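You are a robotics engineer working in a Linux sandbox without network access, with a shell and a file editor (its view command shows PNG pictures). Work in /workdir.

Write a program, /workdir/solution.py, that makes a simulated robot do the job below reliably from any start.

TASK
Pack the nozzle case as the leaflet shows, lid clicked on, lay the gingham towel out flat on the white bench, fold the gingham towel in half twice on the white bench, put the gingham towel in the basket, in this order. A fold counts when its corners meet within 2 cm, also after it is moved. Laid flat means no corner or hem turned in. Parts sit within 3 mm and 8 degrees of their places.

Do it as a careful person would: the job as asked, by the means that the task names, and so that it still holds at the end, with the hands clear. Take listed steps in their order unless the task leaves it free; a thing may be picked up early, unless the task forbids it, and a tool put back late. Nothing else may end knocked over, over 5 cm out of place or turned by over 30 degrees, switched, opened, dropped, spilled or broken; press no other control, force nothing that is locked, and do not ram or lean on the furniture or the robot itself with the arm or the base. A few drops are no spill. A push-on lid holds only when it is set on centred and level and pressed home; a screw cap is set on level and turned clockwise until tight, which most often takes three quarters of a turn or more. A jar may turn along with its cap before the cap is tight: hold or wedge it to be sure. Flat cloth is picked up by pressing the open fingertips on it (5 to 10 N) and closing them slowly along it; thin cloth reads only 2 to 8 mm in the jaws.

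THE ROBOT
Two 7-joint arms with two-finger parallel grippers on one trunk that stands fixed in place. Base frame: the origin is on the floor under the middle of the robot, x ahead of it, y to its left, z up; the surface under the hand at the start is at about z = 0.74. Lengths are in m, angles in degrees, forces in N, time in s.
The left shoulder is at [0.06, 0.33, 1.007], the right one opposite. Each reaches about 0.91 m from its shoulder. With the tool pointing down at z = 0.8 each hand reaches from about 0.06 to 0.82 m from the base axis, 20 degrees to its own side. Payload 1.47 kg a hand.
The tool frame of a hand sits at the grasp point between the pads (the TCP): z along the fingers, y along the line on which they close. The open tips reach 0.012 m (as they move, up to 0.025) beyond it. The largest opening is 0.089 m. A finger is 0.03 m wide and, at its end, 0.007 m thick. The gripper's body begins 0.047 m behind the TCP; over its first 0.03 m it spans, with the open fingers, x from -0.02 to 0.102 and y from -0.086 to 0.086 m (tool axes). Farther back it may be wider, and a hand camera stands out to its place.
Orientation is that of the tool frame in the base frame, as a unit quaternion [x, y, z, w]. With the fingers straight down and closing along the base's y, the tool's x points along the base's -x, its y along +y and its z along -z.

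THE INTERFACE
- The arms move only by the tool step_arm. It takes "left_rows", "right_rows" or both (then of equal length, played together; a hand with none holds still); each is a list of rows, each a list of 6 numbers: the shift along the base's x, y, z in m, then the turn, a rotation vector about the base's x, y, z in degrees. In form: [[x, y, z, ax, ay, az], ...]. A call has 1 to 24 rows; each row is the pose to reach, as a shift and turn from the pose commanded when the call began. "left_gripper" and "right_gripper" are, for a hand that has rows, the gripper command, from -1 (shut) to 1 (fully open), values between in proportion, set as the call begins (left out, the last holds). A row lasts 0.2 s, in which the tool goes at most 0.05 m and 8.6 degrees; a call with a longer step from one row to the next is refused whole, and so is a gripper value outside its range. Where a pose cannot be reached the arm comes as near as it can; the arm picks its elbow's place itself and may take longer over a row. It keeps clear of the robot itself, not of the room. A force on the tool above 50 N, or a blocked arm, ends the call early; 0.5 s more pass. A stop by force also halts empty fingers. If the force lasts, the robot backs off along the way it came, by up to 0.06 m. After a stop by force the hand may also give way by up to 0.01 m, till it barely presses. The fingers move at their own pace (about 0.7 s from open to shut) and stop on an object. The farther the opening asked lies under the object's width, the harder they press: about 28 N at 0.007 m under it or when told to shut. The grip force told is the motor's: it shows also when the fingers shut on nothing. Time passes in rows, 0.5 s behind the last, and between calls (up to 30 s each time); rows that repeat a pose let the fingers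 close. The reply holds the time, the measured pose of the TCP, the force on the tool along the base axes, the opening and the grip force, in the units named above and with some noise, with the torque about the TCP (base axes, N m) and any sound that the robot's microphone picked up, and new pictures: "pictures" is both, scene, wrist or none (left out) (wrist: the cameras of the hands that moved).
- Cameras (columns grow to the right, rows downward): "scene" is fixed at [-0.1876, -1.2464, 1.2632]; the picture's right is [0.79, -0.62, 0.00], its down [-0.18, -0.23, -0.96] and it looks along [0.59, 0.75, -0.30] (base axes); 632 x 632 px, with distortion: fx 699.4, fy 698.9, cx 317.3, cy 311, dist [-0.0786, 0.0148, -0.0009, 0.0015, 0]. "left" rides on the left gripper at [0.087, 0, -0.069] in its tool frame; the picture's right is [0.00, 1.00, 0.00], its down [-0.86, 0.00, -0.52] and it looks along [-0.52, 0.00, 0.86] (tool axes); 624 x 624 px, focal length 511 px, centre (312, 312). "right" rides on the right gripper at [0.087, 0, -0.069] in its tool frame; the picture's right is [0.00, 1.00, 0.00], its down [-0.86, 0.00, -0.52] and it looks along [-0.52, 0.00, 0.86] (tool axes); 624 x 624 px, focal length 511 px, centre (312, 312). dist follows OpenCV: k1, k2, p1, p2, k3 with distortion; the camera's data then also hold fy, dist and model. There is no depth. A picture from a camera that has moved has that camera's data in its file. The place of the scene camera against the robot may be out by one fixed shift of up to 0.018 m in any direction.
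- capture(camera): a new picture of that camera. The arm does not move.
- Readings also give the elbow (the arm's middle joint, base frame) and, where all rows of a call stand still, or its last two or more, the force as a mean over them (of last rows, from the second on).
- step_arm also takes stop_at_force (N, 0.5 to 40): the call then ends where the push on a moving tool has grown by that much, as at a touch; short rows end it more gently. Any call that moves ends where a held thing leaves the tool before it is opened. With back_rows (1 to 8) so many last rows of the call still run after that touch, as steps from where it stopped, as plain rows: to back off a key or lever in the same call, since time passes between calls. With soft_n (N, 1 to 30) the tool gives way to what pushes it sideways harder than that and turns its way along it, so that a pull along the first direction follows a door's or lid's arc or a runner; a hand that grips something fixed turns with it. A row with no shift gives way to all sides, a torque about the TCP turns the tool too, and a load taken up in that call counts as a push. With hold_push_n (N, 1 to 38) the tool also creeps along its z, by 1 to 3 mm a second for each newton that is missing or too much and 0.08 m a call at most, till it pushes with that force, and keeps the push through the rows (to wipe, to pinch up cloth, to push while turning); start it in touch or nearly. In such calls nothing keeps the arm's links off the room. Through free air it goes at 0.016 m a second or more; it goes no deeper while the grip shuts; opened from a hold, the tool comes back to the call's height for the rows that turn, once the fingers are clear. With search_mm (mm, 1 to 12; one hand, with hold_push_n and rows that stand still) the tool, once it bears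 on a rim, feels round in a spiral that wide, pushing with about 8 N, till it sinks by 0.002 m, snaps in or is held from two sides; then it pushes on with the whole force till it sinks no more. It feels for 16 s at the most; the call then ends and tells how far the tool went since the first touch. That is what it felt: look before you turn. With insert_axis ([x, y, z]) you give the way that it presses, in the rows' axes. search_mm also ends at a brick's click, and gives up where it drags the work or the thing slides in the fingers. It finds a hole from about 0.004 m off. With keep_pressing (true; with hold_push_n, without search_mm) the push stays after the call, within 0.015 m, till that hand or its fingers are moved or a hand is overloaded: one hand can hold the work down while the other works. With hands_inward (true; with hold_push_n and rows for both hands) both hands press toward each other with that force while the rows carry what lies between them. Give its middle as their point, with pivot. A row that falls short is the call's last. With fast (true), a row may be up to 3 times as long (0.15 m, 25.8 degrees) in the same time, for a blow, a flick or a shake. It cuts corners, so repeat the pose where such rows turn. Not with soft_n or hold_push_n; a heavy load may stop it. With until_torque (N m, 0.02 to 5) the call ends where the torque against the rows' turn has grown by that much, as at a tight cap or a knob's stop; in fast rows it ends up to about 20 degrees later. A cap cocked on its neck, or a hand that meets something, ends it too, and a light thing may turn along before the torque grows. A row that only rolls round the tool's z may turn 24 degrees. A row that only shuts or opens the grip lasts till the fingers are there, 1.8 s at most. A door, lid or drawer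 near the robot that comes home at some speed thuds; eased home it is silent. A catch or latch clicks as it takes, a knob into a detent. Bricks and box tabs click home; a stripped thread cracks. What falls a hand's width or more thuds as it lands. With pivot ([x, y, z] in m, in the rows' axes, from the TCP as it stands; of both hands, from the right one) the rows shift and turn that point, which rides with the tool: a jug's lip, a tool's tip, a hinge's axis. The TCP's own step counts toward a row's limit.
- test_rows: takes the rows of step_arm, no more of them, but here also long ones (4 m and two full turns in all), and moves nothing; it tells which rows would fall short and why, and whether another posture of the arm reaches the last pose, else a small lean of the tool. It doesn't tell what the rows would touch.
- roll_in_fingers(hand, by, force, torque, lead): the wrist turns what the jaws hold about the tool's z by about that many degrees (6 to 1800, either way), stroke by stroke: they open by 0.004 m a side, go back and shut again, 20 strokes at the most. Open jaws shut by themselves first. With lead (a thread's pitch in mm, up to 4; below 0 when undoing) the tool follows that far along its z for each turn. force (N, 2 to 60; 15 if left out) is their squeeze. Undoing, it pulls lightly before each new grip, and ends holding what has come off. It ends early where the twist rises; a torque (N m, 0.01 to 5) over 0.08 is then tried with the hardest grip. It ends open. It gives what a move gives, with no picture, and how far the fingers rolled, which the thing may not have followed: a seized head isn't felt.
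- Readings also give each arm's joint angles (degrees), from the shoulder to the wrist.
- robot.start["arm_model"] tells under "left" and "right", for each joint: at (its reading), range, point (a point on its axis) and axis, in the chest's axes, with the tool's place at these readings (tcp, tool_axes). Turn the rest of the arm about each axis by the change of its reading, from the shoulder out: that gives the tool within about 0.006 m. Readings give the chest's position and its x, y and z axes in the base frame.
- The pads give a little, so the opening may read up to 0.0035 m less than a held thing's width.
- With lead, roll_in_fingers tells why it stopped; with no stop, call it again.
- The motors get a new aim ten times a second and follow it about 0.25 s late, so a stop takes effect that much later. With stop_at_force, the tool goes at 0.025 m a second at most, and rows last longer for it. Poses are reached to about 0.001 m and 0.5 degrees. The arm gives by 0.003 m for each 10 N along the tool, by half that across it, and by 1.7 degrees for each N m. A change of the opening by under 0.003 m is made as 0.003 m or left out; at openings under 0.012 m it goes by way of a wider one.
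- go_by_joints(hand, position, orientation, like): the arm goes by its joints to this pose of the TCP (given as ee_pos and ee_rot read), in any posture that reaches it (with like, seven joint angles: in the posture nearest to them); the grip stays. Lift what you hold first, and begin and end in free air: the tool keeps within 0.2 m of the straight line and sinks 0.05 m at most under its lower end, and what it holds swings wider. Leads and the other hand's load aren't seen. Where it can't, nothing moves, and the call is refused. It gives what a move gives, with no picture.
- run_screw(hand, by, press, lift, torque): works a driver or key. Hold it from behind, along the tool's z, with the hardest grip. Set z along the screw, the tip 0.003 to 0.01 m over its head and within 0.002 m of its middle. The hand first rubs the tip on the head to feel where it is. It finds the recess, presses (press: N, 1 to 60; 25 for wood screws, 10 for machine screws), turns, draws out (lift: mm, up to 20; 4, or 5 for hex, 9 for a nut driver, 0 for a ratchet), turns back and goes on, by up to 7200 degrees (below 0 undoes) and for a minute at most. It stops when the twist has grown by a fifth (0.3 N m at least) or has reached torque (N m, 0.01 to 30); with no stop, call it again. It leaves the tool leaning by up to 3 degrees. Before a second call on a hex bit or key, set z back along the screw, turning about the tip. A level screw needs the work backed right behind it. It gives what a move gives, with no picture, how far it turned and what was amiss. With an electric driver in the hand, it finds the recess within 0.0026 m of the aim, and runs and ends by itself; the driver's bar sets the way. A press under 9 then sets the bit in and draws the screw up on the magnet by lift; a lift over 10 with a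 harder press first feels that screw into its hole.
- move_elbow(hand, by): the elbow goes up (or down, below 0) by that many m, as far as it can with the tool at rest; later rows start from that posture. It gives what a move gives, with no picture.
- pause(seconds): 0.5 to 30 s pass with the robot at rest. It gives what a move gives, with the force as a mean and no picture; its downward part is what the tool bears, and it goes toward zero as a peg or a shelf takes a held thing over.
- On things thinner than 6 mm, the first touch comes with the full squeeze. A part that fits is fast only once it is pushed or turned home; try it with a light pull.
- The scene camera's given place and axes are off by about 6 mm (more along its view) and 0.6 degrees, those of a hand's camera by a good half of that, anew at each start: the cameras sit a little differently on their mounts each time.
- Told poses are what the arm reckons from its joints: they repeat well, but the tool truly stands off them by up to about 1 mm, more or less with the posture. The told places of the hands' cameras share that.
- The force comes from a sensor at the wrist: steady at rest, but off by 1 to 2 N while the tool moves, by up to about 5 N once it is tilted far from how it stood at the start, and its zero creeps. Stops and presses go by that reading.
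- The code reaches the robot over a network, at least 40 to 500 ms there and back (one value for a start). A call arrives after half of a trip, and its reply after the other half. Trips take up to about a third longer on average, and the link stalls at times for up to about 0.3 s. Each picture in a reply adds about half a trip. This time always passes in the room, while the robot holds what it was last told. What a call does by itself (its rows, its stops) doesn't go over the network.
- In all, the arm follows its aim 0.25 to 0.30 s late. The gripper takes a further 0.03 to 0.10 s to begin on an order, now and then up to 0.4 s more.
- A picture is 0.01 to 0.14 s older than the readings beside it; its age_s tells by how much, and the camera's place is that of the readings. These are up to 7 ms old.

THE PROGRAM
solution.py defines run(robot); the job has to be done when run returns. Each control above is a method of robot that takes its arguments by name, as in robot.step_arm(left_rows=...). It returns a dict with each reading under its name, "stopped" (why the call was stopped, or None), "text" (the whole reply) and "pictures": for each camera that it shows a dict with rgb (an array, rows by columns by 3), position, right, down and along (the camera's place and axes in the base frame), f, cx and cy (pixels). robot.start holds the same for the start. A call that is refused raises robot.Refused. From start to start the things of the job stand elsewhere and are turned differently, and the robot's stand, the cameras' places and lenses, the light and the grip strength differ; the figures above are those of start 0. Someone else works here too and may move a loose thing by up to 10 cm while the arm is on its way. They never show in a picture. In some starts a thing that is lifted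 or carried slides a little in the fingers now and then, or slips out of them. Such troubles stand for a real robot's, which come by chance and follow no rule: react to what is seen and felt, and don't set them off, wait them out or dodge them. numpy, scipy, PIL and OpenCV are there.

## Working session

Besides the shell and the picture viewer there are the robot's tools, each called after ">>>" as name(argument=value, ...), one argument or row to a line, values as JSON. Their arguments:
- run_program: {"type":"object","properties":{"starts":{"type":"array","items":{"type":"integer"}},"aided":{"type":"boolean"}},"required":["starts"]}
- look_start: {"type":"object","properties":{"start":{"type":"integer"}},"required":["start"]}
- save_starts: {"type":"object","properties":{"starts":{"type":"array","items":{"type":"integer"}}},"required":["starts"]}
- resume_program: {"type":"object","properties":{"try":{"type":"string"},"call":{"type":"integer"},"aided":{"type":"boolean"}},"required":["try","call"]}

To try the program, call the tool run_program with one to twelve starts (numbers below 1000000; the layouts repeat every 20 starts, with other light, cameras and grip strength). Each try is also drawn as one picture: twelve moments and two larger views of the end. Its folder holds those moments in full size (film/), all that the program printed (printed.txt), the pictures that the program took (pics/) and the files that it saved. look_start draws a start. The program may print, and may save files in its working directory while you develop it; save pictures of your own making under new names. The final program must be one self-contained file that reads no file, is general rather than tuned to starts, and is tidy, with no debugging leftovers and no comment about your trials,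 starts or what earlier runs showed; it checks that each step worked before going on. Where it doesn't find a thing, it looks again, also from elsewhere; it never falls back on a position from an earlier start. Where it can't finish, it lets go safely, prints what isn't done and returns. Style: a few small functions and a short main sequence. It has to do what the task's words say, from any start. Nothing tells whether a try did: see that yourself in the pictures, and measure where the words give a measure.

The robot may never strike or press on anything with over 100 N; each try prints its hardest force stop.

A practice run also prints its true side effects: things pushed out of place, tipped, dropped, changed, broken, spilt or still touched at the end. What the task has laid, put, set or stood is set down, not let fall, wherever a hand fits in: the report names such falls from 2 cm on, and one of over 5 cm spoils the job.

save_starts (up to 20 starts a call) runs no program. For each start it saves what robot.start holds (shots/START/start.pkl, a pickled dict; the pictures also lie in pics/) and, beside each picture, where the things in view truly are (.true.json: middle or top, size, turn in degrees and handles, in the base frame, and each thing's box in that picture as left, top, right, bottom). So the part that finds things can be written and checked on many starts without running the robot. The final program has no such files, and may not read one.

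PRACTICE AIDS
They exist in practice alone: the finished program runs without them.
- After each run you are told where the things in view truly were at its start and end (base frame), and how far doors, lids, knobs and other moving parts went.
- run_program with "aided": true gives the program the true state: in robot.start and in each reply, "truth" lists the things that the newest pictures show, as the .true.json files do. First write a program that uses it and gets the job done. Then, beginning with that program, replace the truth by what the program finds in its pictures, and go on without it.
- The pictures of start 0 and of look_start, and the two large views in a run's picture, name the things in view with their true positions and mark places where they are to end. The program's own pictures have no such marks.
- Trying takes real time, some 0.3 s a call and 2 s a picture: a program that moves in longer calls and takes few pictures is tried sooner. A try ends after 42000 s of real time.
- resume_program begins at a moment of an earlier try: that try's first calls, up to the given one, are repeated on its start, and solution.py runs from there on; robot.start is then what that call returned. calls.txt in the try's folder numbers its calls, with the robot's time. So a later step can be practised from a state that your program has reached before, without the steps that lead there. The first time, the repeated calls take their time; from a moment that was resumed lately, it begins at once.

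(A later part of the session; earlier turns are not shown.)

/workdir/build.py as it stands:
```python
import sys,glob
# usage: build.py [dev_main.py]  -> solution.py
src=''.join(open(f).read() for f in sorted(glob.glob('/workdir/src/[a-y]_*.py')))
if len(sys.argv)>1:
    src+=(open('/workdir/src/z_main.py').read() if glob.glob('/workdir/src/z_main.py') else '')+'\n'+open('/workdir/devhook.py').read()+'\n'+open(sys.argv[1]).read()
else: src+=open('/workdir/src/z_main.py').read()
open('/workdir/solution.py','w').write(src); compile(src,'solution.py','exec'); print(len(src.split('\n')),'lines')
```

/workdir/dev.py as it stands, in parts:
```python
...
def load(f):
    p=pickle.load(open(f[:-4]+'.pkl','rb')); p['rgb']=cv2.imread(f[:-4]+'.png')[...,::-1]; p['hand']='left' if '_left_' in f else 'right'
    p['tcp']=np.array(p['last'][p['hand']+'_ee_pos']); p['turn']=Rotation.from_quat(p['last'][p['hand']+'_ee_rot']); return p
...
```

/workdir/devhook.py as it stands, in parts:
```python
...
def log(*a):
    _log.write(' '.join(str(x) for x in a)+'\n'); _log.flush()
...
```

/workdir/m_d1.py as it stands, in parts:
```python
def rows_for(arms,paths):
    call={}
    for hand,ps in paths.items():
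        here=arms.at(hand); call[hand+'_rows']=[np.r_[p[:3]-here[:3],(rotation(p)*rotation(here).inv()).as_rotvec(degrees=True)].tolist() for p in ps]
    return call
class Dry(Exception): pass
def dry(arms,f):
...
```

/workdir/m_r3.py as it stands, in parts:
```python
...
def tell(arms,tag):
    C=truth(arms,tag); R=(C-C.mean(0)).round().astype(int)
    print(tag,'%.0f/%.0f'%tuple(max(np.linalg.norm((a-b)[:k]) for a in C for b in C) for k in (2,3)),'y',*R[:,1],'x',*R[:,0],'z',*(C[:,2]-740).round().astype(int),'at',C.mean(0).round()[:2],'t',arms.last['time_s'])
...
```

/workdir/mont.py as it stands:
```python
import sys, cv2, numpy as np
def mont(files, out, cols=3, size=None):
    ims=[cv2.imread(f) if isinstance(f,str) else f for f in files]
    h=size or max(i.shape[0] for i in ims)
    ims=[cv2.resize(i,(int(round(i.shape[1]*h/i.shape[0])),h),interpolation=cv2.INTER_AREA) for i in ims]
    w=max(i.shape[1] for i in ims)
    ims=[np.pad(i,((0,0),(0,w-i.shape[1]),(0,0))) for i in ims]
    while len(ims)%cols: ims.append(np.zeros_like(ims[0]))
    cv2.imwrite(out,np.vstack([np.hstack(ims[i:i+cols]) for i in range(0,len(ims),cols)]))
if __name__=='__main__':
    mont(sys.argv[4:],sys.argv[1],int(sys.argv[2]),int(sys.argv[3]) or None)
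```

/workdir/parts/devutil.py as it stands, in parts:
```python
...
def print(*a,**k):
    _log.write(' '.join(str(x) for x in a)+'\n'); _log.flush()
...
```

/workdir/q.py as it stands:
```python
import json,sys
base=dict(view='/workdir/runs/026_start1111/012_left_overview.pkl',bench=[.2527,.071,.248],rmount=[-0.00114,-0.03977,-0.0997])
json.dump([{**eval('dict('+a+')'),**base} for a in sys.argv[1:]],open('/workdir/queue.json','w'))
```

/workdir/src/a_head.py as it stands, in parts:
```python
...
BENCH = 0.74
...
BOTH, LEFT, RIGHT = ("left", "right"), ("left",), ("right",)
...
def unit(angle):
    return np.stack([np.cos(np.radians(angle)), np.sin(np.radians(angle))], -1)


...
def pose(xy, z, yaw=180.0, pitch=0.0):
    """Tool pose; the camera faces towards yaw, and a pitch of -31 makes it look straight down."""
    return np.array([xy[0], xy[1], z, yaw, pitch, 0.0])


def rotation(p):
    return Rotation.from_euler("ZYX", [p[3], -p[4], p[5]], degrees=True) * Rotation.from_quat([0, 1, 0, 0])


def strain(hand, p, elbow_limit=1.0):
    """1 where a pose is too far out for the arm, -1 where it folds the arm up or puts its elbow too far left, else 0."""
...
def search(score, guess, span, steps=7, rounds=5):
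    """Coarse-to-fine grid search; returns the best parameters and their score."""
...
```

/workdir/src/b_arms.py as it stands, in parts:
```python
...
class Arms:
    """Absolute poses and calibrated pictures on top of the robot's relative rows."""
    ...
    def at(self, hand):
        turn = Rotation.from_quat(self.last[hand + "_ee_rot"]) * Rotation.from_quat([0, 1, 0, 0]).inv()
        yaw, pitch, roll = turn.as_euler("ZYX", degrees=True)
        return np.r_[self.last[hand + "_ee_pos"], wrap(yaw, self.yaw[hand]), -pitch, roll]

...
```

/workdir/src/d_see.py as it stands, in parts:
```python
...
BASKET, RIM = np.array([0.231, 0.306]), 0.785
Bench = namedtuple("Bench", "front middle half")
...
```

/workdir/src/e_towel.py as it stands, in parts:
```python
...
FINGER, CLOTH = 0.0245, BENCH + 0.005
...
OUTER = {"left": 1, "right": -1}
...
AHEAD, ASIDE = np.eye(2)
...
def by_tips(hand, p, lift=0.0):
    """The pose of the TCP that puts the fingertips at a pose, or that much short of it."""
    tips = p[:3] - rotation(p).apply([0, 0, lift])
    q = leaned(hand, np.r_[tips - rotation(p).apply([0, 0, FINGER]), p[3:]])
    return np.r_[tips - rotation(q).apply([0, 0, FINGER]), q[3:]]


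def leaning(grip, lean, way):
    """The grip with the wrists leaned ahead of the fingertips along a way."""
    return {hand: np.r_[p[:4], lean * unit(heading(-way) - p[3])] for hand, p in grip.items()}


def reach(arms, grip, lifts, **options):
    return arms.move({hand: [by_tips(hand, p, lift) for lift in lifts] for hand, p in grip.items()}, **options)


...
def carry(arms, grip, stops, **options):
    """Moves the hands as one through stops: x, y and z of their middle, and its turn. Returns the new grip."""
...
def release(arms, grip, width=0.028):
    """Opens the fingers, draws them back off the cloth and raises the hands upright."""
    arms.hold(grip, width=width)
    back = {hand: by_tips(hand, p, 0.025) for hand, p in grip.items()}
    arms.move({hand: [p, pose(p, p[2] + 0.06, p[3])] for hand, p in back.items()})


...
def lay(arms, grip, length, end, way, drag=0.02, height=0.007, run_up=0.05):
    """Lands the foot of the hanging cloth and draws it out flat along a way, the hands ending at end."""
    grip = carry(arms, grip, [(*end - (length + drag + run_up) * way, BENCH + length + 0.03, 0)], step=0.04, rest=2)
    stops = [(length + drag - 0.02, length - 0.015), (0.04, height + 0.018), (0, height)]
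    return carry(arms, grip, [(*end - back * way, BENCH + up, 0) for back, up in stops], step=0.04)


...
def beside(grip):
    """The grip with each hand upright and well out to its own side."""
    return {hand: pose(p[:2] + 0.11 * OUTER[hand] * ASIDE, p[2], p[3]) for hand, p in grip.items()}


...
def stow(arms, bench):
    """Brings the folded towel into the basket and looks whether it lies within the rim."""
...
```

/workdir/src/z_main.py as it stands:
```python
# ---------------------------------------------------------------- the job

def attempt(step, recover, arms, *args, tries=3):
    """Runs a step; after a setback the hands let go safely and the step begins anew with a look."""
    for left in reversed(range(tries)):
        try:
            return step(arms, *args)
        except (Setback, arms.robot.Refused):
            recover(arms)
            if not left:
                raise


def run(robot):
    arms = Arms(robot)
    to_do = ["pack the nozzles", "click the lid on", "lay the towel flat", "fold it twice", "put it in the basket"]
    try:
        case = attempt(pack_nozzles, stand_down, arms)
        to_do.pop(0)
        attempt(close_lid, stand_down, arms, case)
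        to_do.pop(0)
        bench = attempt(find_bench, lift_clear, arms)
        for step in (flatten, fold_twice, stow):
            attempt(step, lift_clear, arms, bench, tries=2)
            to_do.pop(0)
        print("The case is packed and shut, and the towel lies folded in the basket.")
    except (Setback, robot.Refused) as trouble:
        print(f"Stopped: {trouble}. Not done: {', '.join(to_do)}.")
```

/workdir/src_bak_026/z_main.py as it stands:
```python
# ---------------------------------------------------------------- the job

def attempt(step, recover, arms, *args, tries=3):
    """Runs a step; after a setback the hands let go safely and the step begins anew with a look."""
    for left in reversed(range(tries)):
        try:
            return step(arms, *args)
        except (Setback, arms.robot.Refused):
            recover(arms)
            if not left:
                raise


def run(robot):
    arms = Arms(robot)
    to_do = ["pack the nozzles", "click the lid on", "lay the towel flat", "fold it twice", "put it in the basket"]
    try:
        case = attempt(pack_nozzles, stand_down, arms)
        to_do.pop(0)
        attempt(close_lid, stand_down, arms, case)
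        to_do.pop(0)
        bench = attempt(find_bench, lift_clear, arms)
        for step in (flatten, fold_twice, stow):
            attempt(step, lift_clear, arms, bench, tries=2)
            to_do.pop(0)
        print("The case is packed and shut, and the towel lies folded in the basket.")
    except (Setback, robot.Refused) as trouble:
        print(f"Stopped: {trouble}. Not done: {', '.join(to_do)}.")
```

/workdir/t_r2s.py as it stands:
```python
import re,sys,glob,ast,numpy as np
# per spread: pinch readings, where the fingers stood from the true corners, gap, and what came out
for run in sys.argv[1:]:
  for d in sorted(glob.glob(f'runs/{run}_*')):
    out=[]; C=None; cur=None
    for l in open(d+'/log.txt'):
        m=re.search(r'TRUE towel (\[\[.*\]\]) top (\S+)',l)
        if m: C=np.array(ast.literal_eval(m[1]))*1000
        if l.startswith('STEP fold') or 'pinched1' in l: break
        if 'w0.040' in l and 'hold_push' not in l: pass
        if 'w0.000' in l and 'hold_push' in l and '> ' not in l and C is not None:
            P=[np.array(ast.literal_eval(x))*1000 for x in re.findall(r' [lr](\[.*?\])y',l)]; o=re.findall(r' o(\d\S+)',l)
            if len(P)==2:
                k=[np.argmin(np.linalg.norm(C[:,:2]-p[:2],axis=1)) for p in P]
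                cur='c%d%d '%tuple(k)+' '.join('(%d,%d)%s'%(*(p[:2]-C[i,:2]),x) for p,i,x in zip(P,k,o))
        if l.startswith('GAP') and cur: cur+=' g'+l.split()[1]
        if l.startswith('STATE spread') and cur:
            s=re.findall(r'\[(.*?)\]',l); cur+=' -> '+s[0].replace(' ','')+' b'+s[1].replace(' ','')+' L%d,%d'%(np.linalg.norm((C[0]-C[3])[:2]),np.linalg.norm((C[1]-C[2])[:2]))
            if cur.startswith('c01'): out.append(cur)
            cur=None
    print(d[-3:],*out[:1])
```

```bash
cd /workdir && sed -n 141,154p runs/042_start1111/calls.txt | tr '\n' ';'; grep -n "29[0-6]\.[0-9] " runs/042_start1111/log.txt | cut -c1-170; cat > m_r4.py <<'EOF'
exec(open('/workdir/m_r3.py').read())
def run(robot):
    Q=json.load(open('/workdir/queue.json')); v=Q.pop(0); json.dump(Q,open('/workdir/queue.json','w')); print({k:x for k,x in v.items() if k not in ('view','bench','rmount')})
    arms=Arms(robot); arms.yaw={'left':180,'right':180}
    arms.mount['left']=(np.array([0.00476, -0.03864, -0.10738]),1)
    bench=Bench(*v['bench']); arms.elbow_limit=bench.middle+bench.half+BASKET[0]-.06
    p=arms.at('left'); p[:3]+=rotation(p).apply([0,0,FINGER]); grip={'left':p}; mid=p[:2].copy()
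    for k,(lean,step,stops) in enumerate(v['way']):
        grip=carry(arms,leaning(grip,lean,ASIDE),[(*mid+along*ASIDE,BENCH+up,0) for along,up in stops],step=step,rest=1); tell(arms,'s%d'%k)
    release(arms,grip,v.get('open',.02)); tell(arms,'evened')
    if v.get('stow'): stow(arms,bench); tell(arms,'basket')
EOF
python3 build.py m_r4.py; python3 q.py "way=[[0,.03,[[-.06,.08],[-.13,.19]]],[55,.03,[[-.2,.185]]],[55,.04,[[-.17,.125],[-.04,.035],[0,.017]]]]" "way=[[0,.03,[[-.06,.08],[-.13,.19]]],[0,.02,[[-.09,.1],[-.01,.035],[0,.015]]]]"
```

```text
141 277.6 s capture;142 281.1 s step_arm;143 282.1 s step_arm;144 284.4 s step_arm;145 285.8 s step_arm;146 286.7 s step_arm;147 287.8 s step_arm;148 290.6 s step_arm;149 291.7 s step_arm;150 292.9 s step_arm;151 294.0 s step_arm;152 296.1 s step_arm;153 296.3 s capture;154 298.8 s step_arm;36:    290.6 l[0.4496, 0.1047, 0.7753]y183 F[-0.1, -0.5, 0.0] o46.0 e[0.16, 0.25, 1.28]  {'stop_at_force': 4} 
37:    291.7 l[0.4497, 0.1046, 0.7732]y183 F[0.1, -0.3, 0.1] o30.0 e[0.16, 0.25, 1.28] w0.030  
38:    292.9 l[0.4494, 0.1048, 0.7691]y183 F[0.4, -0.1, 0.5] o15.1 e[0.16, 0.24, 1.27] w0.015  
39:    294.0 l[0.4506, 0.104, 0.7712]y183 F[-0.3, -0.6, 2.8] o6.0 e[0.16, 0.25, 1.27] w0.000  
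40:    296.1 l[0.4499, 0.0468, 0.8632]y183 F[-0.1, -0.4, -0.5] o3.6 e[0.13, 0.25, 1.28]   
1136 lines
```

>>> resume_program(
  try="042_start1111",
  call=151,
  aided=true,
)

```text
start 1111: the program ran to its end; ended at 307 s after 9 calls; force stops 0; side effects: none; picture: runs/043_start1111/film.png
truly, at the start (base frame, m): nozzle case middle [0.501, -0.28, 0.76], turned -90.0 degrees; large piping nozzle middle [0.416, -0.216, 0.764], turned -90.0 degrees; large piping nozzle middle [0.351, -0.259, 0.764], turned -90.0 degrees; large piping nozzle middle [0.416, -0.302, 0.764], turned -90.0 degrees; large piping nozzle middle [0.351, -0.345, 0.764], turned -90.0 degrees; small piping nozzle middle [0.351, -0.216, 0.759], turned -90.0 degrees; small piping nozzle middle [0.416, -0.259, 0.759], turned -90.0 degrees; small piping nozzle middle [0.351, -0.302, 0.759], turned -90.0 degrees; small piping nozzle middle [0.416, -0.345, 0.759], turned -90.0 degrees; nozzle case lid middle [0.586, -0.28, 0.769], turned -90.0 degrees; gingham towel middle [0.454, 0.073, 0.762], its own corners [[0.441, 0.097, 0.741], [0.523, -0.05, 0.745], [0.374, -0.032, 0.741], [0.417, 0.243, 0.761]], 21% lying open; white bench top [0.596, 0.095, 0.74], turned -90.0 degrees; basket top [0.441, 0.454, 0.745], turned -99.0 degrees; draining tray middle [0.461, -0.28, 0.744], turned -90.0 degrees; nozzle leaflet middle [0.78, 0.11, 0.873], turned -105.0 degrees; basket middle [0.441, 0.454, 0.762], turned -99.0 degrees
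truly, at the end (base frame, m): nozzle case middle [0.501, -0.28, 0.76], turned -90.0 degrees; large piping nozzle middle [0.416, -0.216, 0.764], turned -90.0 degrees; large piping nozzle middle [0.351, -0.259, 0.764], turned -90.0 degrees; large piping nozzle middle [0.416, -0.302, 0.764], turned -90.0 degrees; large piping nozzle middle [0.351, -0.345, 0.764], turned -90.0 degrees; small piping nozzle middle [0.351, -0.216, 0.759], turned -90.0 degrees; small piping nozzle middle [0.416, -0.259, 0.759], turned -90.0 degrees; small piping nozzle middle [0.351, -0.302, 0.759], turned -90.0 degrees; small piping nozzle middle [0.416, -0.345, 0.759], turned -90.0 degrees; nozzle case lid middle [0.586, -0.28, 0.769], turned -90.0 degrees; gingham towel middle [0.451, 0.029, 0.752], its own corners [[0.459, -0.016, 0.741], [0.476, -0.032, 0.741], [0.513, -0.041, 0.741], [0.526, -0.042, 0.741]], 21% lying open; white bench top [0.596, 0.095, 0.74], turned -90.0 degrees; basket top [0.441, 0.454, 0.745], turned -99.0 degrees; draining tray middle [0.461, -0.28, 0.744], turned -90.0 degrees; nozzle leaflet middle [0.78, 0.11, 0.873], turned -105.0 degrees; basket middle [0.441, 0.454, 0.762], turned -99.0 degrees
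{'way': [[0, 0.03, [[-0.06, 0.08], [-0.13, 0.19]]], [55, 0.03, [[-0.2, 0.185]]], [55, 0.04, [[-0.17, 0.125], [-0.04, 0.035], [0, 0.017]]]]}
s0 32/32 y 16 4 -9 -12 x -5 -12 6 10 z 30 41 24 33 at [505.   2.] t 296.8
s1 36/38 y 14 4 -8 -10 x -13 -10 8 15 z 14 29 18 27 at [ 476. -122.] t 299.7
s2 73/73 y 17 1 -9 -10 x -35 -17 19 33 z 1 1 1 2 at [493. -32.] t 302.6
evened 72/72 y 17 1 -8 -9 x -34 -18 20 32 z 1 1 1 1 at [494. -33.] t 306.7
```

```bash
cd /workdir
python3 - <<'EOF'
exec(open('/workdir/dev.py').read())
L=pickle.load(open('layouts.pkl','rb'))
for n in (4,13,3,16,2,12,11,10,17,14,7,18,6):
    l=L[n]; f=l['front']-.005; m=(l['tray']+l['basket'])/2; h=abs(l['tray']-l['basket'])/2
    out=[]
    for th in (0,10,20,30,40):
        t=np.radians(th); way=unit(90+th)
        E=np.array([f+min(.345-.206*np.sin(t)-.118*np.cos(t),.225),m-h+.015+.186*np.cos(t)+.118*np.sin(t)])
        best=0
        for lam in range(0,65,5):
            g=leaning({'right':pose(E-.107*unit(th),BENCH+.008,180+th)},lam,way)['right']
            tcp=np.r_[g[:3]-rotation(g).apply([0,0,FINGER]),g[3:]]
            w=g[:3]-rotation(g).apply([0,0,.27]); cl=np.linalg.norm(w[:2]-[.06,.33])
            if strain('right',tcp)>0: why='r'; break
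            if cl<.2: why='b'; break
            best=lam; why=' '
        out.append('%d%s'%(best,why))
    print(n,'%.2f %.3f %.3f'%(f,m,h),*out)
EOF
```

```text
4 0.25 -0.053 0.278 60  60  60  60  60 
13 0.20 -0.014 0.265 60  60  60  60  60 
3 0.25 0.000 0.285 60  60  60  60  60 
16 0.35 -0.037 0.248 60  60  60  60  60 
2 0.30 0.000 0.252 60  60  60  60  60 
12 0.35 0.009 0.257 60  60  60  60  60 
11 0.25 0.064 0.249 60  60  60  50b 55b
10 0.30 0.071 0.246 55r 60  60  60  60 
17 0.30 0.080 0.252 55r 60  60  60  60 
14 0.40 0.095 0.280 40r 55r 60  60  60 
7 0.25 0.118 0.250 50r 60  45b 35b 40b
18 0.20 0.133 0.275 60  50b 35b 30b 35b
6 0.25 0.174 0.273 45r 50r 40b 30b 30b
```

```bash
cd /workdir && for d in runs/022* runs/023*; do echo $d; head -c 3500 $d/printed.txt; done; ls m_*.py
```

```text
runs/022_start813
{'stopped': 'None', 'text': "right hand would fall short: row 3 (row 3: the arm would meet the robot's body; short by 0.056 m and 0.0 degrees; no clear posture reaches the last pose from here; it does with the tool turned by [0.0", 'right hand would fall short': "row 3 (row 3: the arm would meet the robot's body; short by 0.056 m and 0.0 degrees; no clear posture reaches the last pose from here; it does with the tool turned by [0.0, -15.0, 0.0] degrees about t", 'truth': "[{'name': 'nozzle case', 'centre': [0.453, -0.385, 0.76], 'size': [0.158, 0.057, 0.033], 'yaw': -93.0, 'tilt': 0, 'foot_top_z': [0.744, 0.777]}, {'name': 'large piping nozzle', 'centre': [0.372, -0.31", 'pictures': '{}'}
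runs/023_start805
done 256.9
m_c3.py
m_c4.py
m_c5.py
m_cl.py
m_cloth.py
m_cloth2.py
m_d1.py
m_d2.py
m_dry.py
m_dry2.py
m_ear.py
m_elb.py
m_full.py
m_hooks.py
m_log.py
m_noz.py
m_p2.py
m_r1.py
m_r2.py
m_r3.py
m_r4.py
```

```bash
cd /workdir && ls runs/022_start813; cat runs/022_start813/log.txt | cut -c1-260 | grep -v "^    [0-9]" | head -70; cat m_dry2.py | head -50
```

```text
calls.txt
film
film.png
log.txt
pics
printed.txt
solution.py
-1 0.31 -0.04 30 right hand would fall short: row 3 (row 3: the arm would meet the robot's body; short by 0.056 m and 0.0 degrees; no clear posture reaches the last pose from here; it does with the tool turned by [0.0, -15.0, 0.0] degrees about the base axes)
-1 0.31 -0.04 40 right hand would fall short: row 3 (row 3: the arm would meet the robot's body; short by 0.123 m and 0.0 degrees; another posture of the arm reaches the last pose)
-1 0.31 -0.04 50 right hand would fall short: row 2, 3 (row 2: the arm would meet the robot's body; short by 0.029 m and 0.0 degrees; another posture of the arm reaches the last pose)
-1 0.31 -0.04 60 right hand would fall short: row 2, 3 (row 2: the arm would meet the robot's body; short by 0.066 m and 0.0 degrees; another posture of the arm reaches the last pose)
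-1 0.31 -0.04 70 right hand would fall short: row 2, 3 (row 2: the arm would meet the robot's body; short by 0.1 m and 0.0 degrees; another posture of the arm reaches the last pose)
-1 0.31 0.0 30 right hand would fall short: row 3 (row 3: the arm would meet the robot's body; short by 0.046 m and 0.0 degrees; another posture of the arm reaches the last pose)
-1 0.31 0.0 40 right hand would fall short: row 3 (row 3: the arm would meet the robot's body; short by 0.103 m and 0.0 degrees; another posture of the arm reaches the last pose)
-1 0.31 0.0 50 right hand would fall short: row 3 (row 3: the arm would meet the robot's body; short by 0.151 m and 0.0 degrees; another posture of the arm reaches the last pose)
-1 0.31 0.0 60 right hand would fall short: row 2, 3 (row 2: the arm would meet the robot's body; short by 0.033 m and 0.0 degrees; another posture of the arm reaches the last pose)
-1 0.31 0.0 70 right hand would fall short: row 3 (row 3: the arm would meet the robot's body; short by 0.094 m and 0.0 degrees; another posture of the arm reaches the last pose)
-1 0.31 0.04 30 every row is in reach
-1 0.31 0.04 40 right hand would fall short: row 3 (row 3: the arm would meet the robot's body; short by 0.056 m and 0.0 degrees; another posture of the arm reaches the last pose)
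-1 0.31 0.04 50 right hand would fall short: row 3 (row 3: the arm would meet the robot's body; short by 0.086 m and 0.0 degrees; another posture of the arm reaches the last pose)
-1 0.31 0.04 60 every row is in reach
-1 0.31 0.04 70 right hand would fall short: row 3 (row 3: the arm would meet the robot's body; short by 0.123 m and 0.0 degrees; another posture of the arm reaches the last pose)
-1 0.31 0.08 30 every row is in reach
-1 0.31 0.08 40 every row is in reach
-1 0.31 0.08 50 every row is in reach
-1 0.31 0.08 60 every row is in reach
-1 0.31 0.08 70 right hand would fall short: row 2, 3 (row 2: the arm would meet the robot's body; short by 0.039 m and 0.0 degrees; another posture of the arm reaches the last pose)
-1 0.36 -0.04 30 right hand would fall short: row 3 (row 3: the arm would meet the robot's body; short by 0.027 m and 0.0 degrees; another posture of the arm reaches the last pose)
-1 0.36 -0.04 40 right hand would fall short: row 3 (row 3: the arm would meet the robot's body; short by 0.076 m and 0.0 degrees; another posture of the arm reaches the last pose)
-1 0.36 -0.04 50 right hand would fall short: row 3 (row 3: the arm would meet the robot's body; short by 0.122 m and 0.0 degrees; another posture of the arm reaches the last pose)
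-1 0.36 -0.04 60 right hand would fall short: row 2, 3 (row 2: the arm would meet the robot's body; short by 0.011 m and 0.0 degrees; another posture of the arm reaches the last pose)
-1 0.36 -0.04 70 right hand would fall short: row 3 (row 3: the arm would meet the robot's body; short by 0.027 m and 0.0 degrees; another posture of the arm reaches the last pose)
-1 0.36 0.0 30 every row is in reach
-1 0.36 0.0 40 right hand would fall short: row 3 (row 3: the arm would meet the robot's body; short by 0.048 m and 0.0 degrees; another posture of the arm reaches the last pose)
-1 0.36 0.0 50 right hand would fall short: row 3 (row 3: the arm would meet the robot's body; short by 0.093 m and 0.0 degrees; another posture of the arm reaches the last pose)
-1 0.36 0.0 60 every row is in reach
-1 0.36 0.0 70 every row is in reach
-1 0.36 0.04 30 every row is in reach
-1 0.36 0.04 40 every row is in reach
-1 0.36 0.04 50 every row is in reach
-1 0.36 0.04 60 every row is in reach
-1 0.36 0.04 70 right hand would fall short: row 3 (row 3: the arm would meet the robot's body; short by 0.097 m and 0.0 degrees; another posture of the arm reaches the last pose)
-1 0.36 0.08 30 every row is in reach
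-1 0.36 0.08 40 every row is in reach
-1 0.36 0.08 50 every row is in reach
-1 0.36 0.08 60 right hand would fall short: row 3 (row 3: the arm would meet the robot's body; short by 0.076 m and 0.0 degrees; another posture of the arm reaches the last pose)
-1 0.36 0.08 70 right hand would fall short: row 3 (row 3: the arm would meet the robot's body; short by 0.126 m and 0.0 degrees; another posture of the arm reaches the last pose)
-1 0.41 -0.04 30 every row is in reach
-1 0.41 -0.04 40 every row is in reach
-1 0.41 -0.04 50 every row is in reach
-1 0.41 -0.04 60 every row is in reach
-1 0.41 -0.04 70 every row is in reach
-1 0.41 0.0 30 every row is in reach
-1 0.41 0.0 40 every row is in reach
-1 0.41 0.0 50 every row is in reach
-1 0.41 0.0 60 every row is in reach
-1 0.41 0.0 70 every row is in reach
-1 0.41 0.04 30 every row is in reach
-1 0.41 0.04 40 every row is in reach
-1 0.41 0.04 50 every row is in reach
-1 0.41 0.04 60 every row is in reach
-1 0.41 0.04 70 right hand would fall short: row 3 (row 3: the arm would meet the robot's body; short by 0.086 m and 0.0 degrees; another posture of the arm reaches the last pose)
-1 0.41 0.08 30 every row is in reach
-1 0.41 0.08 40 every row is in reach
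-1 0.41 0.08 50 every row is in reach
-1 0.41 0.08 60 right hand would fall short: row 3 (row 3: the arm would meet the robot's body; short by 0.014 m and 0.0 degrees; another posture of the arm reaches the last pose)
-1 0.41 0.08 70 right hand would fall short: row 2, 3 (row 2: the arm would meet the robot's body; short by 0.007 m and 0.0 degrees; another posture of the arm reaches the last pose)
1 0.31 -0.04 30 every row is in reach
1 0.31 -0.04 40 every row is in reach
1 0.31 -0.04 50 every row is in reach
1 0.31 -0.04 60 every row is in reach
1 0.31 -0.04 70 left hand would fall short: row 3 (row 3: the arm would meet the other arm; short by 0.103 m and 0.0 degrees; another posture of the arm reaches the last pose)
1 0.31 0.0 30 every row is in reach
1 0.31 0.0 40 every row is in reach
1 0.31 0.0 50 every row is in reach
1 0.31 0.0 60 every row is in reach
1 0.31 0.0 70 left hand would fall short: row 3 (row 3: the arm would meet the robot's body; short by 0.008 m and 0.0 degrees; another posture of the arm reaches the last pose)
def run(robot):
    arms=Arms(robot); first=True
    for side in (-1,1):
        g=lambda x,yc,z,lean: leaning({h:pose((x,yc+0.126*OUTER[h]),z,180+90*side) for h in BOTH},lean,-AHEAD)
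        reach(arms,g(0.5,0.0,1.0,0),[0],width=0.004)
        for x in (0.31,0.36,0.41):
            out=[]
            for yc in (-0.04,0.0,0.04,0.08):
                best=0
                for lean in (30,40,50,60,70):
                    call={}
                    for h in BOTH:
                        here=arms.at(h); ps=[by_tips(h,p[h]) for p in (g(x+0.25,yc,0.97,lean),g(x+0.12,yc,0.85,lean),g(x,yc,0.757,lean))]
                        call[h+'_rows']=[np.r_[p[:3]-here[:3],(rotation(p)*rotation(here).inv()).as_rotvec(degrees=True)].tolist() for p in ps]
                    r=robot.test_rows(**call); log(side,x,yc,lean,r['text'][:500])
                    if first: print({k:str(v)[:200] for k,v in r.items()}); first=False
```

```bash
cd /workdir && python3 - <<'EOF'
s=open('m_d1.py').read()
s=s[:s.index('class Dry')]+'''import re
def run(robot):
    arms=Arms(robot)
    for n,(f,m,h) in ((11,(.251,.064,.249)),(6,(.251,.174,.273)),(18,(.201,.133,.275)),(14,(.401,.095,.28)),(16,(.351,-.037,.248)),(13,(.201,-.014,.265))):
        b=Bench(f,m,h); arms.elbow_limit=m+h+.171
        room=h-.176; e=np.clip([0.36,0],[f+.06,m-room],[f+.1,m+room]); x0=e[0]-.02
        hang=lambda th,c,z:{'left':pose(c+.095*unit(th),z,180+th),'right':pose(c-.102*unit(th),z,180+th)}
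        try: reach(arms,hang(0,np.array([x0+.115,e[1]]),.911),[0],width=.004)
        except Setback: print(n,'no hang'); continue
        out=[]
        for th in (0,15,30):
            t=np.radians(th); way=unit(90+th)
            E=np.array([f+min(.345-.206*np.sin(t)-.118*np.cos(t),.21),m-h+.015+.186*np.cos(t)+.118*np.sin(t)])
            res=''
            for ll,rl in ((60,15),(60,30),(60,40),(60,50),(50,50),(60,60)):
                G=[hang(th,E-back*way,BENCH+up) for back,up in ((.236,.166),(.166,.121),(.04,.031),(0,.013))]
                paths={hd:[by_tips(hd,leaning({hd:g[hd]},l,way)[hd]) for g in G] for hd,l in (('left',ll),('right',rl))}
                r=robot.test_rows(**rows_for(arms,paths))['text']; log(n,th,ll,rl,r[:330])
                res+=' ok' if r.startswith('every') else ' '+r[0]+re.search(r'row (\\d)',r).group(1)+('A' if 'other arm' in r else 'B' if 'body' in r else 'R')
            out.append('%d:%s'%(th,res))
        print(n,*out,sep=' | ')
'''
open('m_d3.py','w').write(s)
EOF
python3 build.py m_d3.py
```

```text
1151 lines
```

>>> run_program(
  starts=[1111],
  aided=true,
)

```text
start 1111: the program ran to its end; ended at 40 s after 115 calls; force stops 0; side effects: none; picture: runs/044_start1111/film.png
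truly, at the start (base frame, m): nozzle case middle [0.501, -0.28, 0.76], turned -90.0 degrees; large piping nozzle middle [0.416, -0.216, 0.764], turned -90.0 degrees; large piping nozzle middle [0.351, -0.259, 0.764], turned -90.0 degrees; large piping nozzle middle [0.416, -0.302, 0.764], turned -90.0 degrees; large piping nozzle middle [0.351, -0.345, 0.764], turned -90.0 degrees; small piping nozzle middle [0.351, -0.216, 0.759], turned -90.0 degrees; small piping nozzle middle [0.416, -0.259, 0.759], turned -90.0 degrees; small piping nozzle middle [0.351, -0.302, 0.759], turned -90.0 degrees; small piping nozzle middle [0.416, -0.345, 0.759], turned -90.0 degrees; nozzle case lid middle [0.586, -0.28, 0.769], turned -90.0 degrees; gingham towel middle [0.454, 0.073, 0.762], its own corners [[0.441, 0.097, 0.741], [0.523, -0.05, 0.745], [0.374, -0.032, 0.741], [0.417, 0.243, 0.761]], 21% lying open; white bench top [0.596, 0.095, 0.74], turned -90.0 degrees; basket top [0.441, 0.454, 0.745], turned -99.0 degrees; draining tray middle [0.461, -0.28, 0.744], turned -90.0 degrees; nozzle leaflet middle [0.78, 0.11, 0.873], turned -105.0 degrees; basket middle [0.441, 0.454, 0.762], turned -99.0 degrees
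truly, at the end (base frame, m): nozzle case middle [0.501, -0.28, 0.76], turned -90.0 degrees; large piping nozzle middle [0.416, -0.216, 0.764], turned -90.0 degrees; large piping nozzle middle [0.351, -0.259, 0.764], turned -90.0 degrees; large piping nozzle middle [0.416, -0.302, 0.764], turned -90.0 degrees; large piping nozzle middle [0.351, -0.345, 0.764], turned -90.0 degrees; small piping nozzle middle [0.351, -0.216, 0.759], turned -90.0 degrees; small piping nozzle middle [0.416, -0.259, 0.759], turned -90.0 degrees; small piping nozzle middle [0.351, -0.302, 0.759], turned -90.0 degrees; small piping nozzle middle [0.416, -0.345, 0.759], turned -90.0 degrees; nozzle case lid middle [0.586, -0.28, 0.769], turned -90.0 degrees; gingham towel middle [0.454, 0.073, 0.762], its own corners [[0.441, 0.097, 0.741], [0.523, -0.05, 0.745], [0.374, -0.032, 0.741], [0.417, 0.243, 0.761]], 21% lying open; white bench top [0.596, 0.095, 0.74], turned -90.0 degrees; basket top [0.441, 0.454, 0.745], turned -99.0 degrees; nozzle leaflet middle [0.78, 0.11, 0.873], turned -105.0 degrees; draining tray middle [0.461, -0.28, 0.744], turned -90.0 degrees
11 | 0: ok ok ok ok ok ok | 15: ok ok ok ok ok ok | 30: ok ok ok ok ok ok
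6 | 0: ok ok ok ok ok ok | 15: ok ok ok ok ok ok | 30: ok ok ok ok ok ok
18 | 0: ok ok ok ok ok ok | 15: ok ok ok ok ok ok | 30: ok ok ok ok ok ok
14 | 0: ok ok ok ok ok ok | 15: ok ok ok ok ok ok | 30: ok ok ok ok ok ok
16 | 0: l1R l1R l1R l1R ok l1R | 15: ok ok ok ok ok ok | 30: ok ok ok ok ok ok
13 | 0: ok ok ok ok ok ok | 15: ok ok ok ok ok ok | 30: ok ok ok ok ok ok
```

```bash
cd /workdir && grep -n "26[46]\.[0-9] s" runs/042_start1111/calls.txt; cat > m_r5.py <<'EOF'
exec(open('/workdir/m_r3.py').read())
def run(robot):
    Q=json.load(open('/workdir/queue.json')); v=Q.pop(0); json.dump(Q,open('/workdir/queue.json','w')); print({k:x for k,x in v.items() if k not in ('view','bench','rmount')})
    arms=Arms(robot); arms.yaw={'left':180,'right':180}
    arms.mount['left']=(np.array([0.00476, -0.03864, -0.10738]),1)
    bench=Bench(*v['bench']); arms.elbow_limit=bench.middle+bench.half+BASKET[0]-.06
    grip={}
    for h in BOTH:
        p=arms.at(h); p[:3]+=rotation(p).apply([0,0,FINGER]); grip[h]=pose(p,p[2],p[3]); grip[h][0]+=v.get('slack',0)/2000*-OUTER[h]
    for h,lean,rise in zip(BOTH,v['lean'],v.get('rise',(0,0))):
        grip.update(leaning({h:grip[h]+[0,0,rise,0,0,0]},lean,ASIDE))
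    drag,run_up=v.get('drag',.04),v.get('run_up',.025)
    end=np.array([bench.front+.19,bench.middle-bench.half+.015+.136+drag+run_up])
    _carry=carry
    def c(a,g,s,**o):
        r=_carry(a,g,s,**o)
        if o.get('rest'): tell(arms,'hang')
        return r
    globals()['carry']=c
    grip=lay(arms,grip,.136,end,ASIDE,drag=drag,height=v.get('height',.018),run_up=run_up); tell(arms,'laid')
    print([np.round(arms.at(h)[3:]).tolist() for h in BOTH],[arms.last[h+'_contact_force'] for h in BOTH])
    release(arms,grip,v.get('open',.02)); reach(arms,beside(grip),[0.12]); tell(arms,'fold2')
    if v.get('stow'): globals()['carry']=_carry; stow(arms,bench); tell(arms,'basket')
EOF
python3 build.py m_r5.py; python3 q.py "lean=[60,60]"
```

```text
134:134 264.8 s step_arm
135:135 266.5 s step_arm
1148 lines
```

>>> resume_program(
  try="042_start1111",
  call=135,
  aided=true,
)

```text
start 1111: the program ran to its end; ended at 279 s after 8 calls; force stops 0; side effects: none; picture: runs/045_start1111/film.png
truly, at the start (base frame, m): nozzle case middle [0.501, -0.28, 0.76], turned -90.0 degrees; large piping nozzle middle [0.416, -0.216, 0.764], turned -90.0 degrees; large piping nozzle middle [0.351, -0.259, 0.764], turned -90.0 degrees; large piping nozzle middle [0.416, -0.302, 0.764], turned -90.0 degrees; large piping nozzle middle [0.351, -0.345, 0.764], turned -90.0 degrees; small piping nozzle middle [0.351, -0.216, 0.759], turned -90.0 degrees; small piping nozzle middle [0.416, -0.259, 0.759], turned -90.0 degrees; small piping nozzle middle [0.351, -0.302, 0.759], turned -90.0 degrees; small piping nozzle middle [0.416, -0.345, 0.759], turned -90.0 degrees; nozzle case lid middle [0.586, -0.28, 0.769], turned -90.0 degrees; gingham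 towel middle [0.454, 0.073, 0.762], its own corners [[0.441, 0.097, 0.741], [0.523, -0.05, 0.745], [0.374, -0.032, 0.741], [0.417, 0.243, 0.761]], 21% lying open; white bench top [0.596, 0.095, 0.74], turned -90.0 degrees; basket top [0.441, 0.454, 0.745], turned -99.0 degrees; draining tray middle [0.461, -0.28, 0.744], turned -90.0 degrees; nozzle leaflet middle [0.78, 0.11, 0.873], turned -105.0 degrees; basket middle [0.441, 0.454, 0.762], turned -99.0 degrees
truly, at the end (base frame, m): nozzle case middle [0.501, -0.28, 0.76], turned -90.0 degrees; large piping nozzle middle [0.416, -0.216, 0.764], turned -90.0 degrees; large piping nozzle middle [0.351, -0.259, 0.764], turned -90.0 degrees; large piping nozzle middle [0.416, -0.302, 0.764], turned -90.0 degrees; large piping nozzle middle [0.351, -0.345, 0.764], turned -90.0 degrees; small piping nozzle middle [0.351, -0.216, 0.759], turned -90.0 degrees; small piping nozzle middle [0.416, -0.259, 0.759], turned -90.0 degrees; small piping nozzle middle [0.351, -0.302, 0.759], turned -90.0 degrees; small piping nozzle middle [0.416, -0.345, 0.759], turned -90.0 degrees; nozzle case lid middle [0.586, -0.28, 0.769], turned -90.0 degrees; gingham towel middle [0.452, -0.024, 0.744], its own corners [[0.566, -0.091, 0.741], [0.564, -0.1, 0.741], [0.565, -0.106, 0.747], [0.567, -0.099, 0.752]], 27% lying open; white bench top [0.596, 0.095, 0.74], turned -90.0 degrees; basket top [0.441, 0.454, 0.745], turned -99.0 degrees; nozzle leaflet middle [0.78, 0.11, 0.873], turned -105.0 degrees; draining tray middle [0.461, -0.28, 0.744], turned -90.0 degrees; basket middle [0.441, 0.454, 0.762], turned -99.0 degrees
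{'lean': [60, 60]}
hang 23/28 y 11 9 -7 -12 x 2 0 -4 2 z 22 24 23 38 at [ 564. -172.] t 269.8
laid 15/16 y 8 -2 -7 0 x 1 -2 -1 1 z 1 1 7 13 at [566. -99.] t 272.9
[[180.0, 0.0, 60.0], [180.0, -0.0, 60.0]] [[-0.6, 0.6, -0.1], [1.0, -0.4, -0.1]]
fold2 15/16 y 8 -1 -7 0 x 0 -2 0 2 z 1 1 7 12 at [566. -99.] t 278.9
```

```bash
cd /workdir; grep " F\[" runs/045_start1111/log.txt | cut -c1-190; python3 q.py "lean=[70,70],height=.02" "lean=[60,60],height=.011,open=.014" "lean=[45,45],height=.013"
```

```text
    269.8 l[0.5425, -0.1407, 0.9187]y180 F[-0.5, 0.4, -0.2] o4.0 e[0.23, 0.25, 1.24] r[0.3435, -0.1414, 0.9184]y180 F[1.1, -0.3, 0.2] o2.4 e[0.15, -0.22, 1.27]   
    272.9 l[0.5424, 0.0612, 0.7701]y180 F[-0.6, 0.6, -0.1] o4.0 e[0.29, 0.37, 1.2] r[0.3425, 0.0595, 0.7708]y180 F[1.0, -0.4, -0.1] o2.4 e[0.19, -0.07, 1.07]   
    274.4 l[0.5428, 0.0598, 0.7719]y180 F[1.1, -0.4, 2.6] o19.6 e[0.28, 0.37, 1.2] r[0.3414, 0.0595, 0.7714]y180 F[0.2, -1.3, 2.9] o19.9 e[0.19, -0.07, 1.07] w0.020  
    277.3 l[0.5425, 0.0829, 0.8405]y180 F[-0.3, -0.3, 0.1] o19.9 e[0.2, 0.26, 1.26] r[0.3435, 0.0806, 0.8431]y180 F[0.4, 0.0, 0.1] o20.4 e[0.15, -0.24, 1.28]   
    278.9 l[0.5414, 0.1509, 0.9023]y180 F[-0.5, -0.5, 0.3] o19.9 e[0.17, 0.29, 1.28] r[0.3428, -0.0725, 0.9018]y180 F[0.4, -0.5, -0.4] o20.4 e[0.04, -0.32, 1.3]   
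```

>>> resume_program(
  try="042_start1111",
  call=135,
  aided=true,
)

```text
start 1111: the program crashed; ended at 280 s after 7 calls; force stops 0; side effects: none; picture: runs/046_start1111/film.png
truly, at the start (base frame, m): nozzle case middle [0.501, -0.28, 0.76], turned -90.0 degrees; large piping nozzle middle [0.416, -0.216, 0.764], turned -90.0 degrees; large piping nozzle middle [0.351, -0.259, 0.764], turned -90.0 degrees; large piping nozzle middle [0.416, -0.302, 0.764], turned -90.0 degrees; large piping nozzle middle [0.351, -0.345, 0.764], turned -90.0 degrees; small piping nozzle middle [0.351, -0.216, 0.759], turned -90.0 degrees; small piping nozzle middle [0.416, -0.259, 0.759], turned -90.0 degrees; small piping nozzle middle [0.351, -0.302, 0.759], turned -90.0 degrees; small piping nozzle middle [0.416, -0.345, 0.759], turned -90.0 degrees; nozzle case lid middle [0.586, -0.28, 0.769], turned -90.0 degrees; gingham towel middle [0.454, 0.073, 0.762], its own corners [[0.441, 0.097, 0.741], [0.523, -0.05, 0.745], [0.374, -0.032, 0.741], [0.417, 0.243, 0.761]], 21% lying open; white bench top [0.596, 0.095, 0.74], turned -90.0 degrees; basket top [0.441, 0.454, 0.745], turned -99.0 degrees; draining tray middle [0.461, -0.28, 0.744], turned -90.0 degrees; nozzle leaflet middle [0.78, 0.11, 0.873], turned -105.0 degrees; basket middle [0.441, 0.454, 0.762], turned -99.0 degrees
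truly, at the end (base frame, m): nozzle case middle [0.501, -0.28, 0.76], turned -90.0 degrees; large piping nozzle middle [0.416, -0.216, 0.764], turned -90.0 degrees; large piping nozzle middle [0.351, -0.259, 0.764], turned -90.0 degrees; large piping nozzle middle [0.416, -0.302, 0.764], turned -90.0 degrees; large piping nozzle middle [0.351, -0.345, 0.764], turned -90.0 degrees; small piping nozzle middle [0.351, -0.216, 0.759], turned -90.0 degrees; small piping nozzle middle [0.416, -0.259, 0.759], turned -90.0 degrees; small piping nozzle middle [0.351, -0.302, 0.759], turned -90.0 degrees; small piping nozzle middle [0.416, -0.345, 0.759], turned -90.0 degrees; nozzle case lid middle [0.586, -0.28, 0.769], turned -90.0 degrees; gingham towel middle [0.45, -0.025, 0.745], its own corners [[0.564, -0.094, 0.741], [0.56, -0.103, 0.741], [0.557, -0.113, 0.746], [0.561, -0.106, 0.752]], 26% lying open; basket top [0.441, 0.454, 0.745], turned -99.0 degrees; nozzle leaflet middle [0.78, 0.11, 0.873], turned -105.0 degrees; basket middle [0.441, 0.454, 0.762], turned -99.0 degrees; draining tray middle [0.461, -0.28, 0.744], turned -90.0 degrees
{'lean': [70, 70], 'height': 0.02}
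hang 23/29 y 10 10 -8 -12 x 4 0 -4 1 z 23 25 24 41 at [ 564. -174.] t 270.3
laid 22/22 y 10 2 -10 -2 x 4 -1 -4 1 z 1 1 6 12 at [ 560. -104.] t 273.3
[[179.0, -0.0, 70.0], [180.0, -3.0, 65.0]] [[-0.2, -8.9, 16.2], [1.5, -2.2, 4.1]]
Traceback (most recent call last):
  File "solution.py", line 1146, in run
    release(arms,grip,v.get('open',.02)); reach(arms,beside(grip),[0.12]); tell(arms,'fold2')
    ~~~~~~~^^^^^^^^^^^^^^^^^^^^^^^^^^^^^
  File "solution.py", line 740, in release
    arms.move({hand: [p, pose(p, p[2] + 0.06, p[3])] for hand, p in back.items()})
    ~~~~~~~~~^^^^^^^^^^^^^^^^^^^^^^^^^^^^^^^^^^^^^^^^^^^^^^^^^^^^^^^^^^^^^^^^^^^^^
  File "solution.py", line 216, in move
    return self.play({hand: r + r[-1:] * rest for hand, r in rows.items()}, **options)
           ~~~~~~~~~^^^^^^^^^^^^^^^^^^^^^^^^^^^^^^^^^^^^^^^^^^^^^^^^^^^^^^^^^^^^^^^^^^
  File "solution.py", line 1119, in play
    try: return _play(self,rows,width,**o)
                ~~~~~^^^^^^^^^^^^^^^^^^^^^
  File "solution.py", line 186, in play
    raise Setback("a pose was out of reach")
<run_path>.Setback: a pose was out of reach
```

>>> resume_program(
  try="042_start1111",
  call=135,
  aided=true,
)

```text
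start 1111: the program ran to its end; ended at 279 s after 8 calls; force stops 0; side effects: none; picture: runs/047_start1111/film.png
truly, at the start (base frame, m): nozzle case middle [0.501, -0.28, 0.76], turned -90.0 degrees; large piping nozzle middle [0.416, -0.216, 0.764], turned -90.0 degrees; large piping nozzle middle [0.351, -0.259, 0.764], turned -90.0 degrees; large piping nozzle middle [0.416, -0.302, 0.764], turned -90.0 degrees; large piping nozzle middle [0.351, -0.345, 0.764], turned -90.0 degrees; small piping nozzle middle [0.351, -0.216, 0.759], turned -90.0 degrees; small piping nozzle middle [0.416, -0.259, 0.759], turned -90.0 degrees; small piping nozzle middle [0.351, -0.302, 0.759], turned -90.0 degrees; small piping nozzle middle [0.416, -0.345, 0.759], turned -90.0 degrees; nozzle case lid middle [0.586, -0.28, 0.769], turned -90.0 degrees; gingham towel middle [0.454, 0.073, 0.762], its own corners [[0.441, 0.097, 0.741], [0.523, -0.05, 0.745], [0.374, -0.032, 0.741], [0.417, 0.243, 0.761]], 21% lying open; white bench top [0.596, 0.095, 0.74], turned -90.0 degrees; basket top [0.441, 0.454, 0.745], turned -99.0 degrees; draining tray middle [0.461, -0.28, 0.744], turned -90.0 degrees; nozzle leaflet middle [0.78, 0.11, 0.873], turned -105.0 degrees; basket middle [0.441, 0.454, 0.762], turned -99.0 degrees
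truly, at the end (base frame, m): nozzle case middle [0.501, -0.28, 0.76], turned -90.0 degrees; large piping nozzle middle [0.416, -0.216, 0.764], turned -90.0 degrees; large piping nozzle middle [0.351, -0.259, 0.764], turned -90.0 degrees; large piping nozzle middle [0.416, -0.302, 0.764], turned -90.0 degrees; large piping nozzle middle [0.351, -0.345, 0.764], turned -90.0 degrees; small piping nozzle middle [0.351, -0.216, 0.759], turned -90.0 degrees; small piping nozzle middle [0.416, -0.259, 0.759], turned -90.0 degrees; small piping nozzle middle [0.351, -0.302, 0.759], turned -90.0 degrees; small piping nozzle middle [0.416, -0.345, 0.759], turned -90.0 degrees; nozzle case lid middle [0.586, -0.28, 0.769], turned -90.0 degrees; gingham towel middle [0.451, -0.029, 0.744], its own corners [[0.564, -0.101, 0.741], [0.561, -0.108, 0.741], [0.562, -0.111, 0.748], [0.564, -0.103, 0.754]], 26% lying open; white bench top [0.596, 0.095, 0.74], turned -90.0 degrees; basket top [0.441, 0.454, 0.745], turned -99.0 degrees; nozzle leaflet middle [0.78, 0.11, 0.873], turned -105.0 degrees; draining tray middle [0.461, -0.28, 0.744], turned -90.0 degrees; basket middle [0.441, 0.454, 0.762], turned -99.0 degrees
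{'lean': [60, 60], 'height': 0.011, 'open': 0.014}
hang 23/28 y 11 9 -7 -12 x 2 0 -4 2 z 22 24 23 38 at [ 564. -172.] t 269.8
laid 9/15 y 4 -3 -5 3 x 1 -2 -1 1 z 1 1 8 14 at [ 563. -106.] t 272.8
[[180.0, -0.0, 60.0], [180.0, -0.0, 59.0]] [[-0.5, -4.1, 8.0], [1.6, -2.7, 7.7]]
fold2 10/14 y 5 -2 -5 3 x 1 -2 -1 1 z 1 1 8 14 at [ 563. -106.] t 279.0
```

>>> resume_program(
  try="042_start1111",
  call=135,
  aided=true,
)

```text
start 1111: the program ran to its end; ended at 278 s after 8 calls; force stops 0; side effects: none; picture: runs/048_start1111/film.png
truly, at the start (base frame, m): nozzle case middle [0.501, -0.28, 0.76], turned -90.0 degrees; large piping nozzle middle [0.416, -0.216, 0.764], turned -90.0 degrees; large piping nozzle middle [0.351, -0.259, 0.764], turned -90.0 degrees; large piping nozzle middle [0.416, -0.302, 0.764], turned -90.0 degrees; large piping nozzle middle [0.351, -0.345, 0.764], turned -90.0 degrees; small piping nozzle middle [0.351, -0.216, 0.759], turned -90.0 degrees; small piping nozzle middle [0.416, -0.259, 0.759], turned -90.0 degrees; small piping nozzle middle [0.351, -0.302, 0.759], turned -90.0 degrees; small piping nozzle middle [0.416, -0.345, 0.759], turned -90.0 degrees; nozzle case lid middle [0.586, -0.28, 0.769], turned -90.0 degrees; gingham towel middle [0.454, 0.073, 0.762], its own corners [[0.441, 0.097, 0.741], [0.523, -0.05, 0.745], [0.374, -0.032, 0.741], [0.417, 0.243, 0.761]], 21% lying open; white bench top [0.596, 0.095, 0.74], turned -90.0 degrees; basket top [0.441, 0.454, 0.745], turned -99.0 degrees; draining tray middle [0.461, -0.28, 0.744], turned -90.0 degrees; nozzle leaflet middle [0.78, 0.11, 0.873], turned -105.0 degrees; basket middle [0.441, 0.454, 0.762], turned -99.0 degrees
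truly, at the end (base frame, m): nozzle case middle [0.501, -0.28, 0.76], turned -90.0 degrees; large piping nozzle middle [0.416, -0.216, 0.764], turned -90.0 degrees; large piping nozzle middle [0.351, -0.259, 0.764], turned -90.0 degrees; large piping nozzle middle [0.416, -0.302, 0.764], turned -90.0 degrees; large piping nozzle middle [0.351, -0.345, 0.764], turned -90.0 degrees; small piping nozzle middle [0.351, -0.216, 0.759], turned -90.0 degrees; small piping nozzle middle [0.416, -0.259, 0.759], turned -90.0 degrees; small piping nozzle middle [0.351, -0.302, 0.759], turned -90.0 degrees; small piping nozzle middle [0.416, -0.345, 0.759], turned -90.0 degrees; nozzle case lid middle [0.586, -0.28, 0.769], turned -90.0 degrees; gingham towel middle [0.451, -0.027, 0.744], its own corners [[0.565, -0.096, 0.741], [0.564, -0.103, 0.741], [0.566, -0.106, 0.747], [0.567, -0.1, 0.753]], 26% lying open; white bench top [0.596, 0.095, 0.74], turned -90.0 degrees; basket top [0.441, 0.454, 0.745], turned -99.0 degrees; nozzle leaflet middle [0.78, 0.11, 0.873], turned -105.0 degrees; draining tray middle [0.461, -0.28, 0.744], turned -90.0 degrees; basket middle [0.441, 0.454, 0.762], turned -99.0 degrees
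{'lean': [45, 45], 'height': 0.013}
hang 16/20 y 7 7 -6 -9 x 2 0 -2 2 z 24 23 22 35 at [ 564. -174.] t 269.1
laid 10/14 y 5 -2 -5 1 x 0 -2 0 2 z 1 1 7 14 at [ 566. -101.] t 271.8
[[180.0, 0.0, 45.0], [180.0, 0.0, 45.0]] [[-1.2, 0.2, -0.1], [1.2, -0.5, 0.8]]
fold2 10/13 y 5 -2 -5 1 x 0 -2 0 2 z 1 1 7 13 at [ 566. -101.] t 277.7
```

```bash
cd /workdir; python3 q.py "lean=[45,45],height=.009,open=.014,stow=1"
```

```text
(no output)
```

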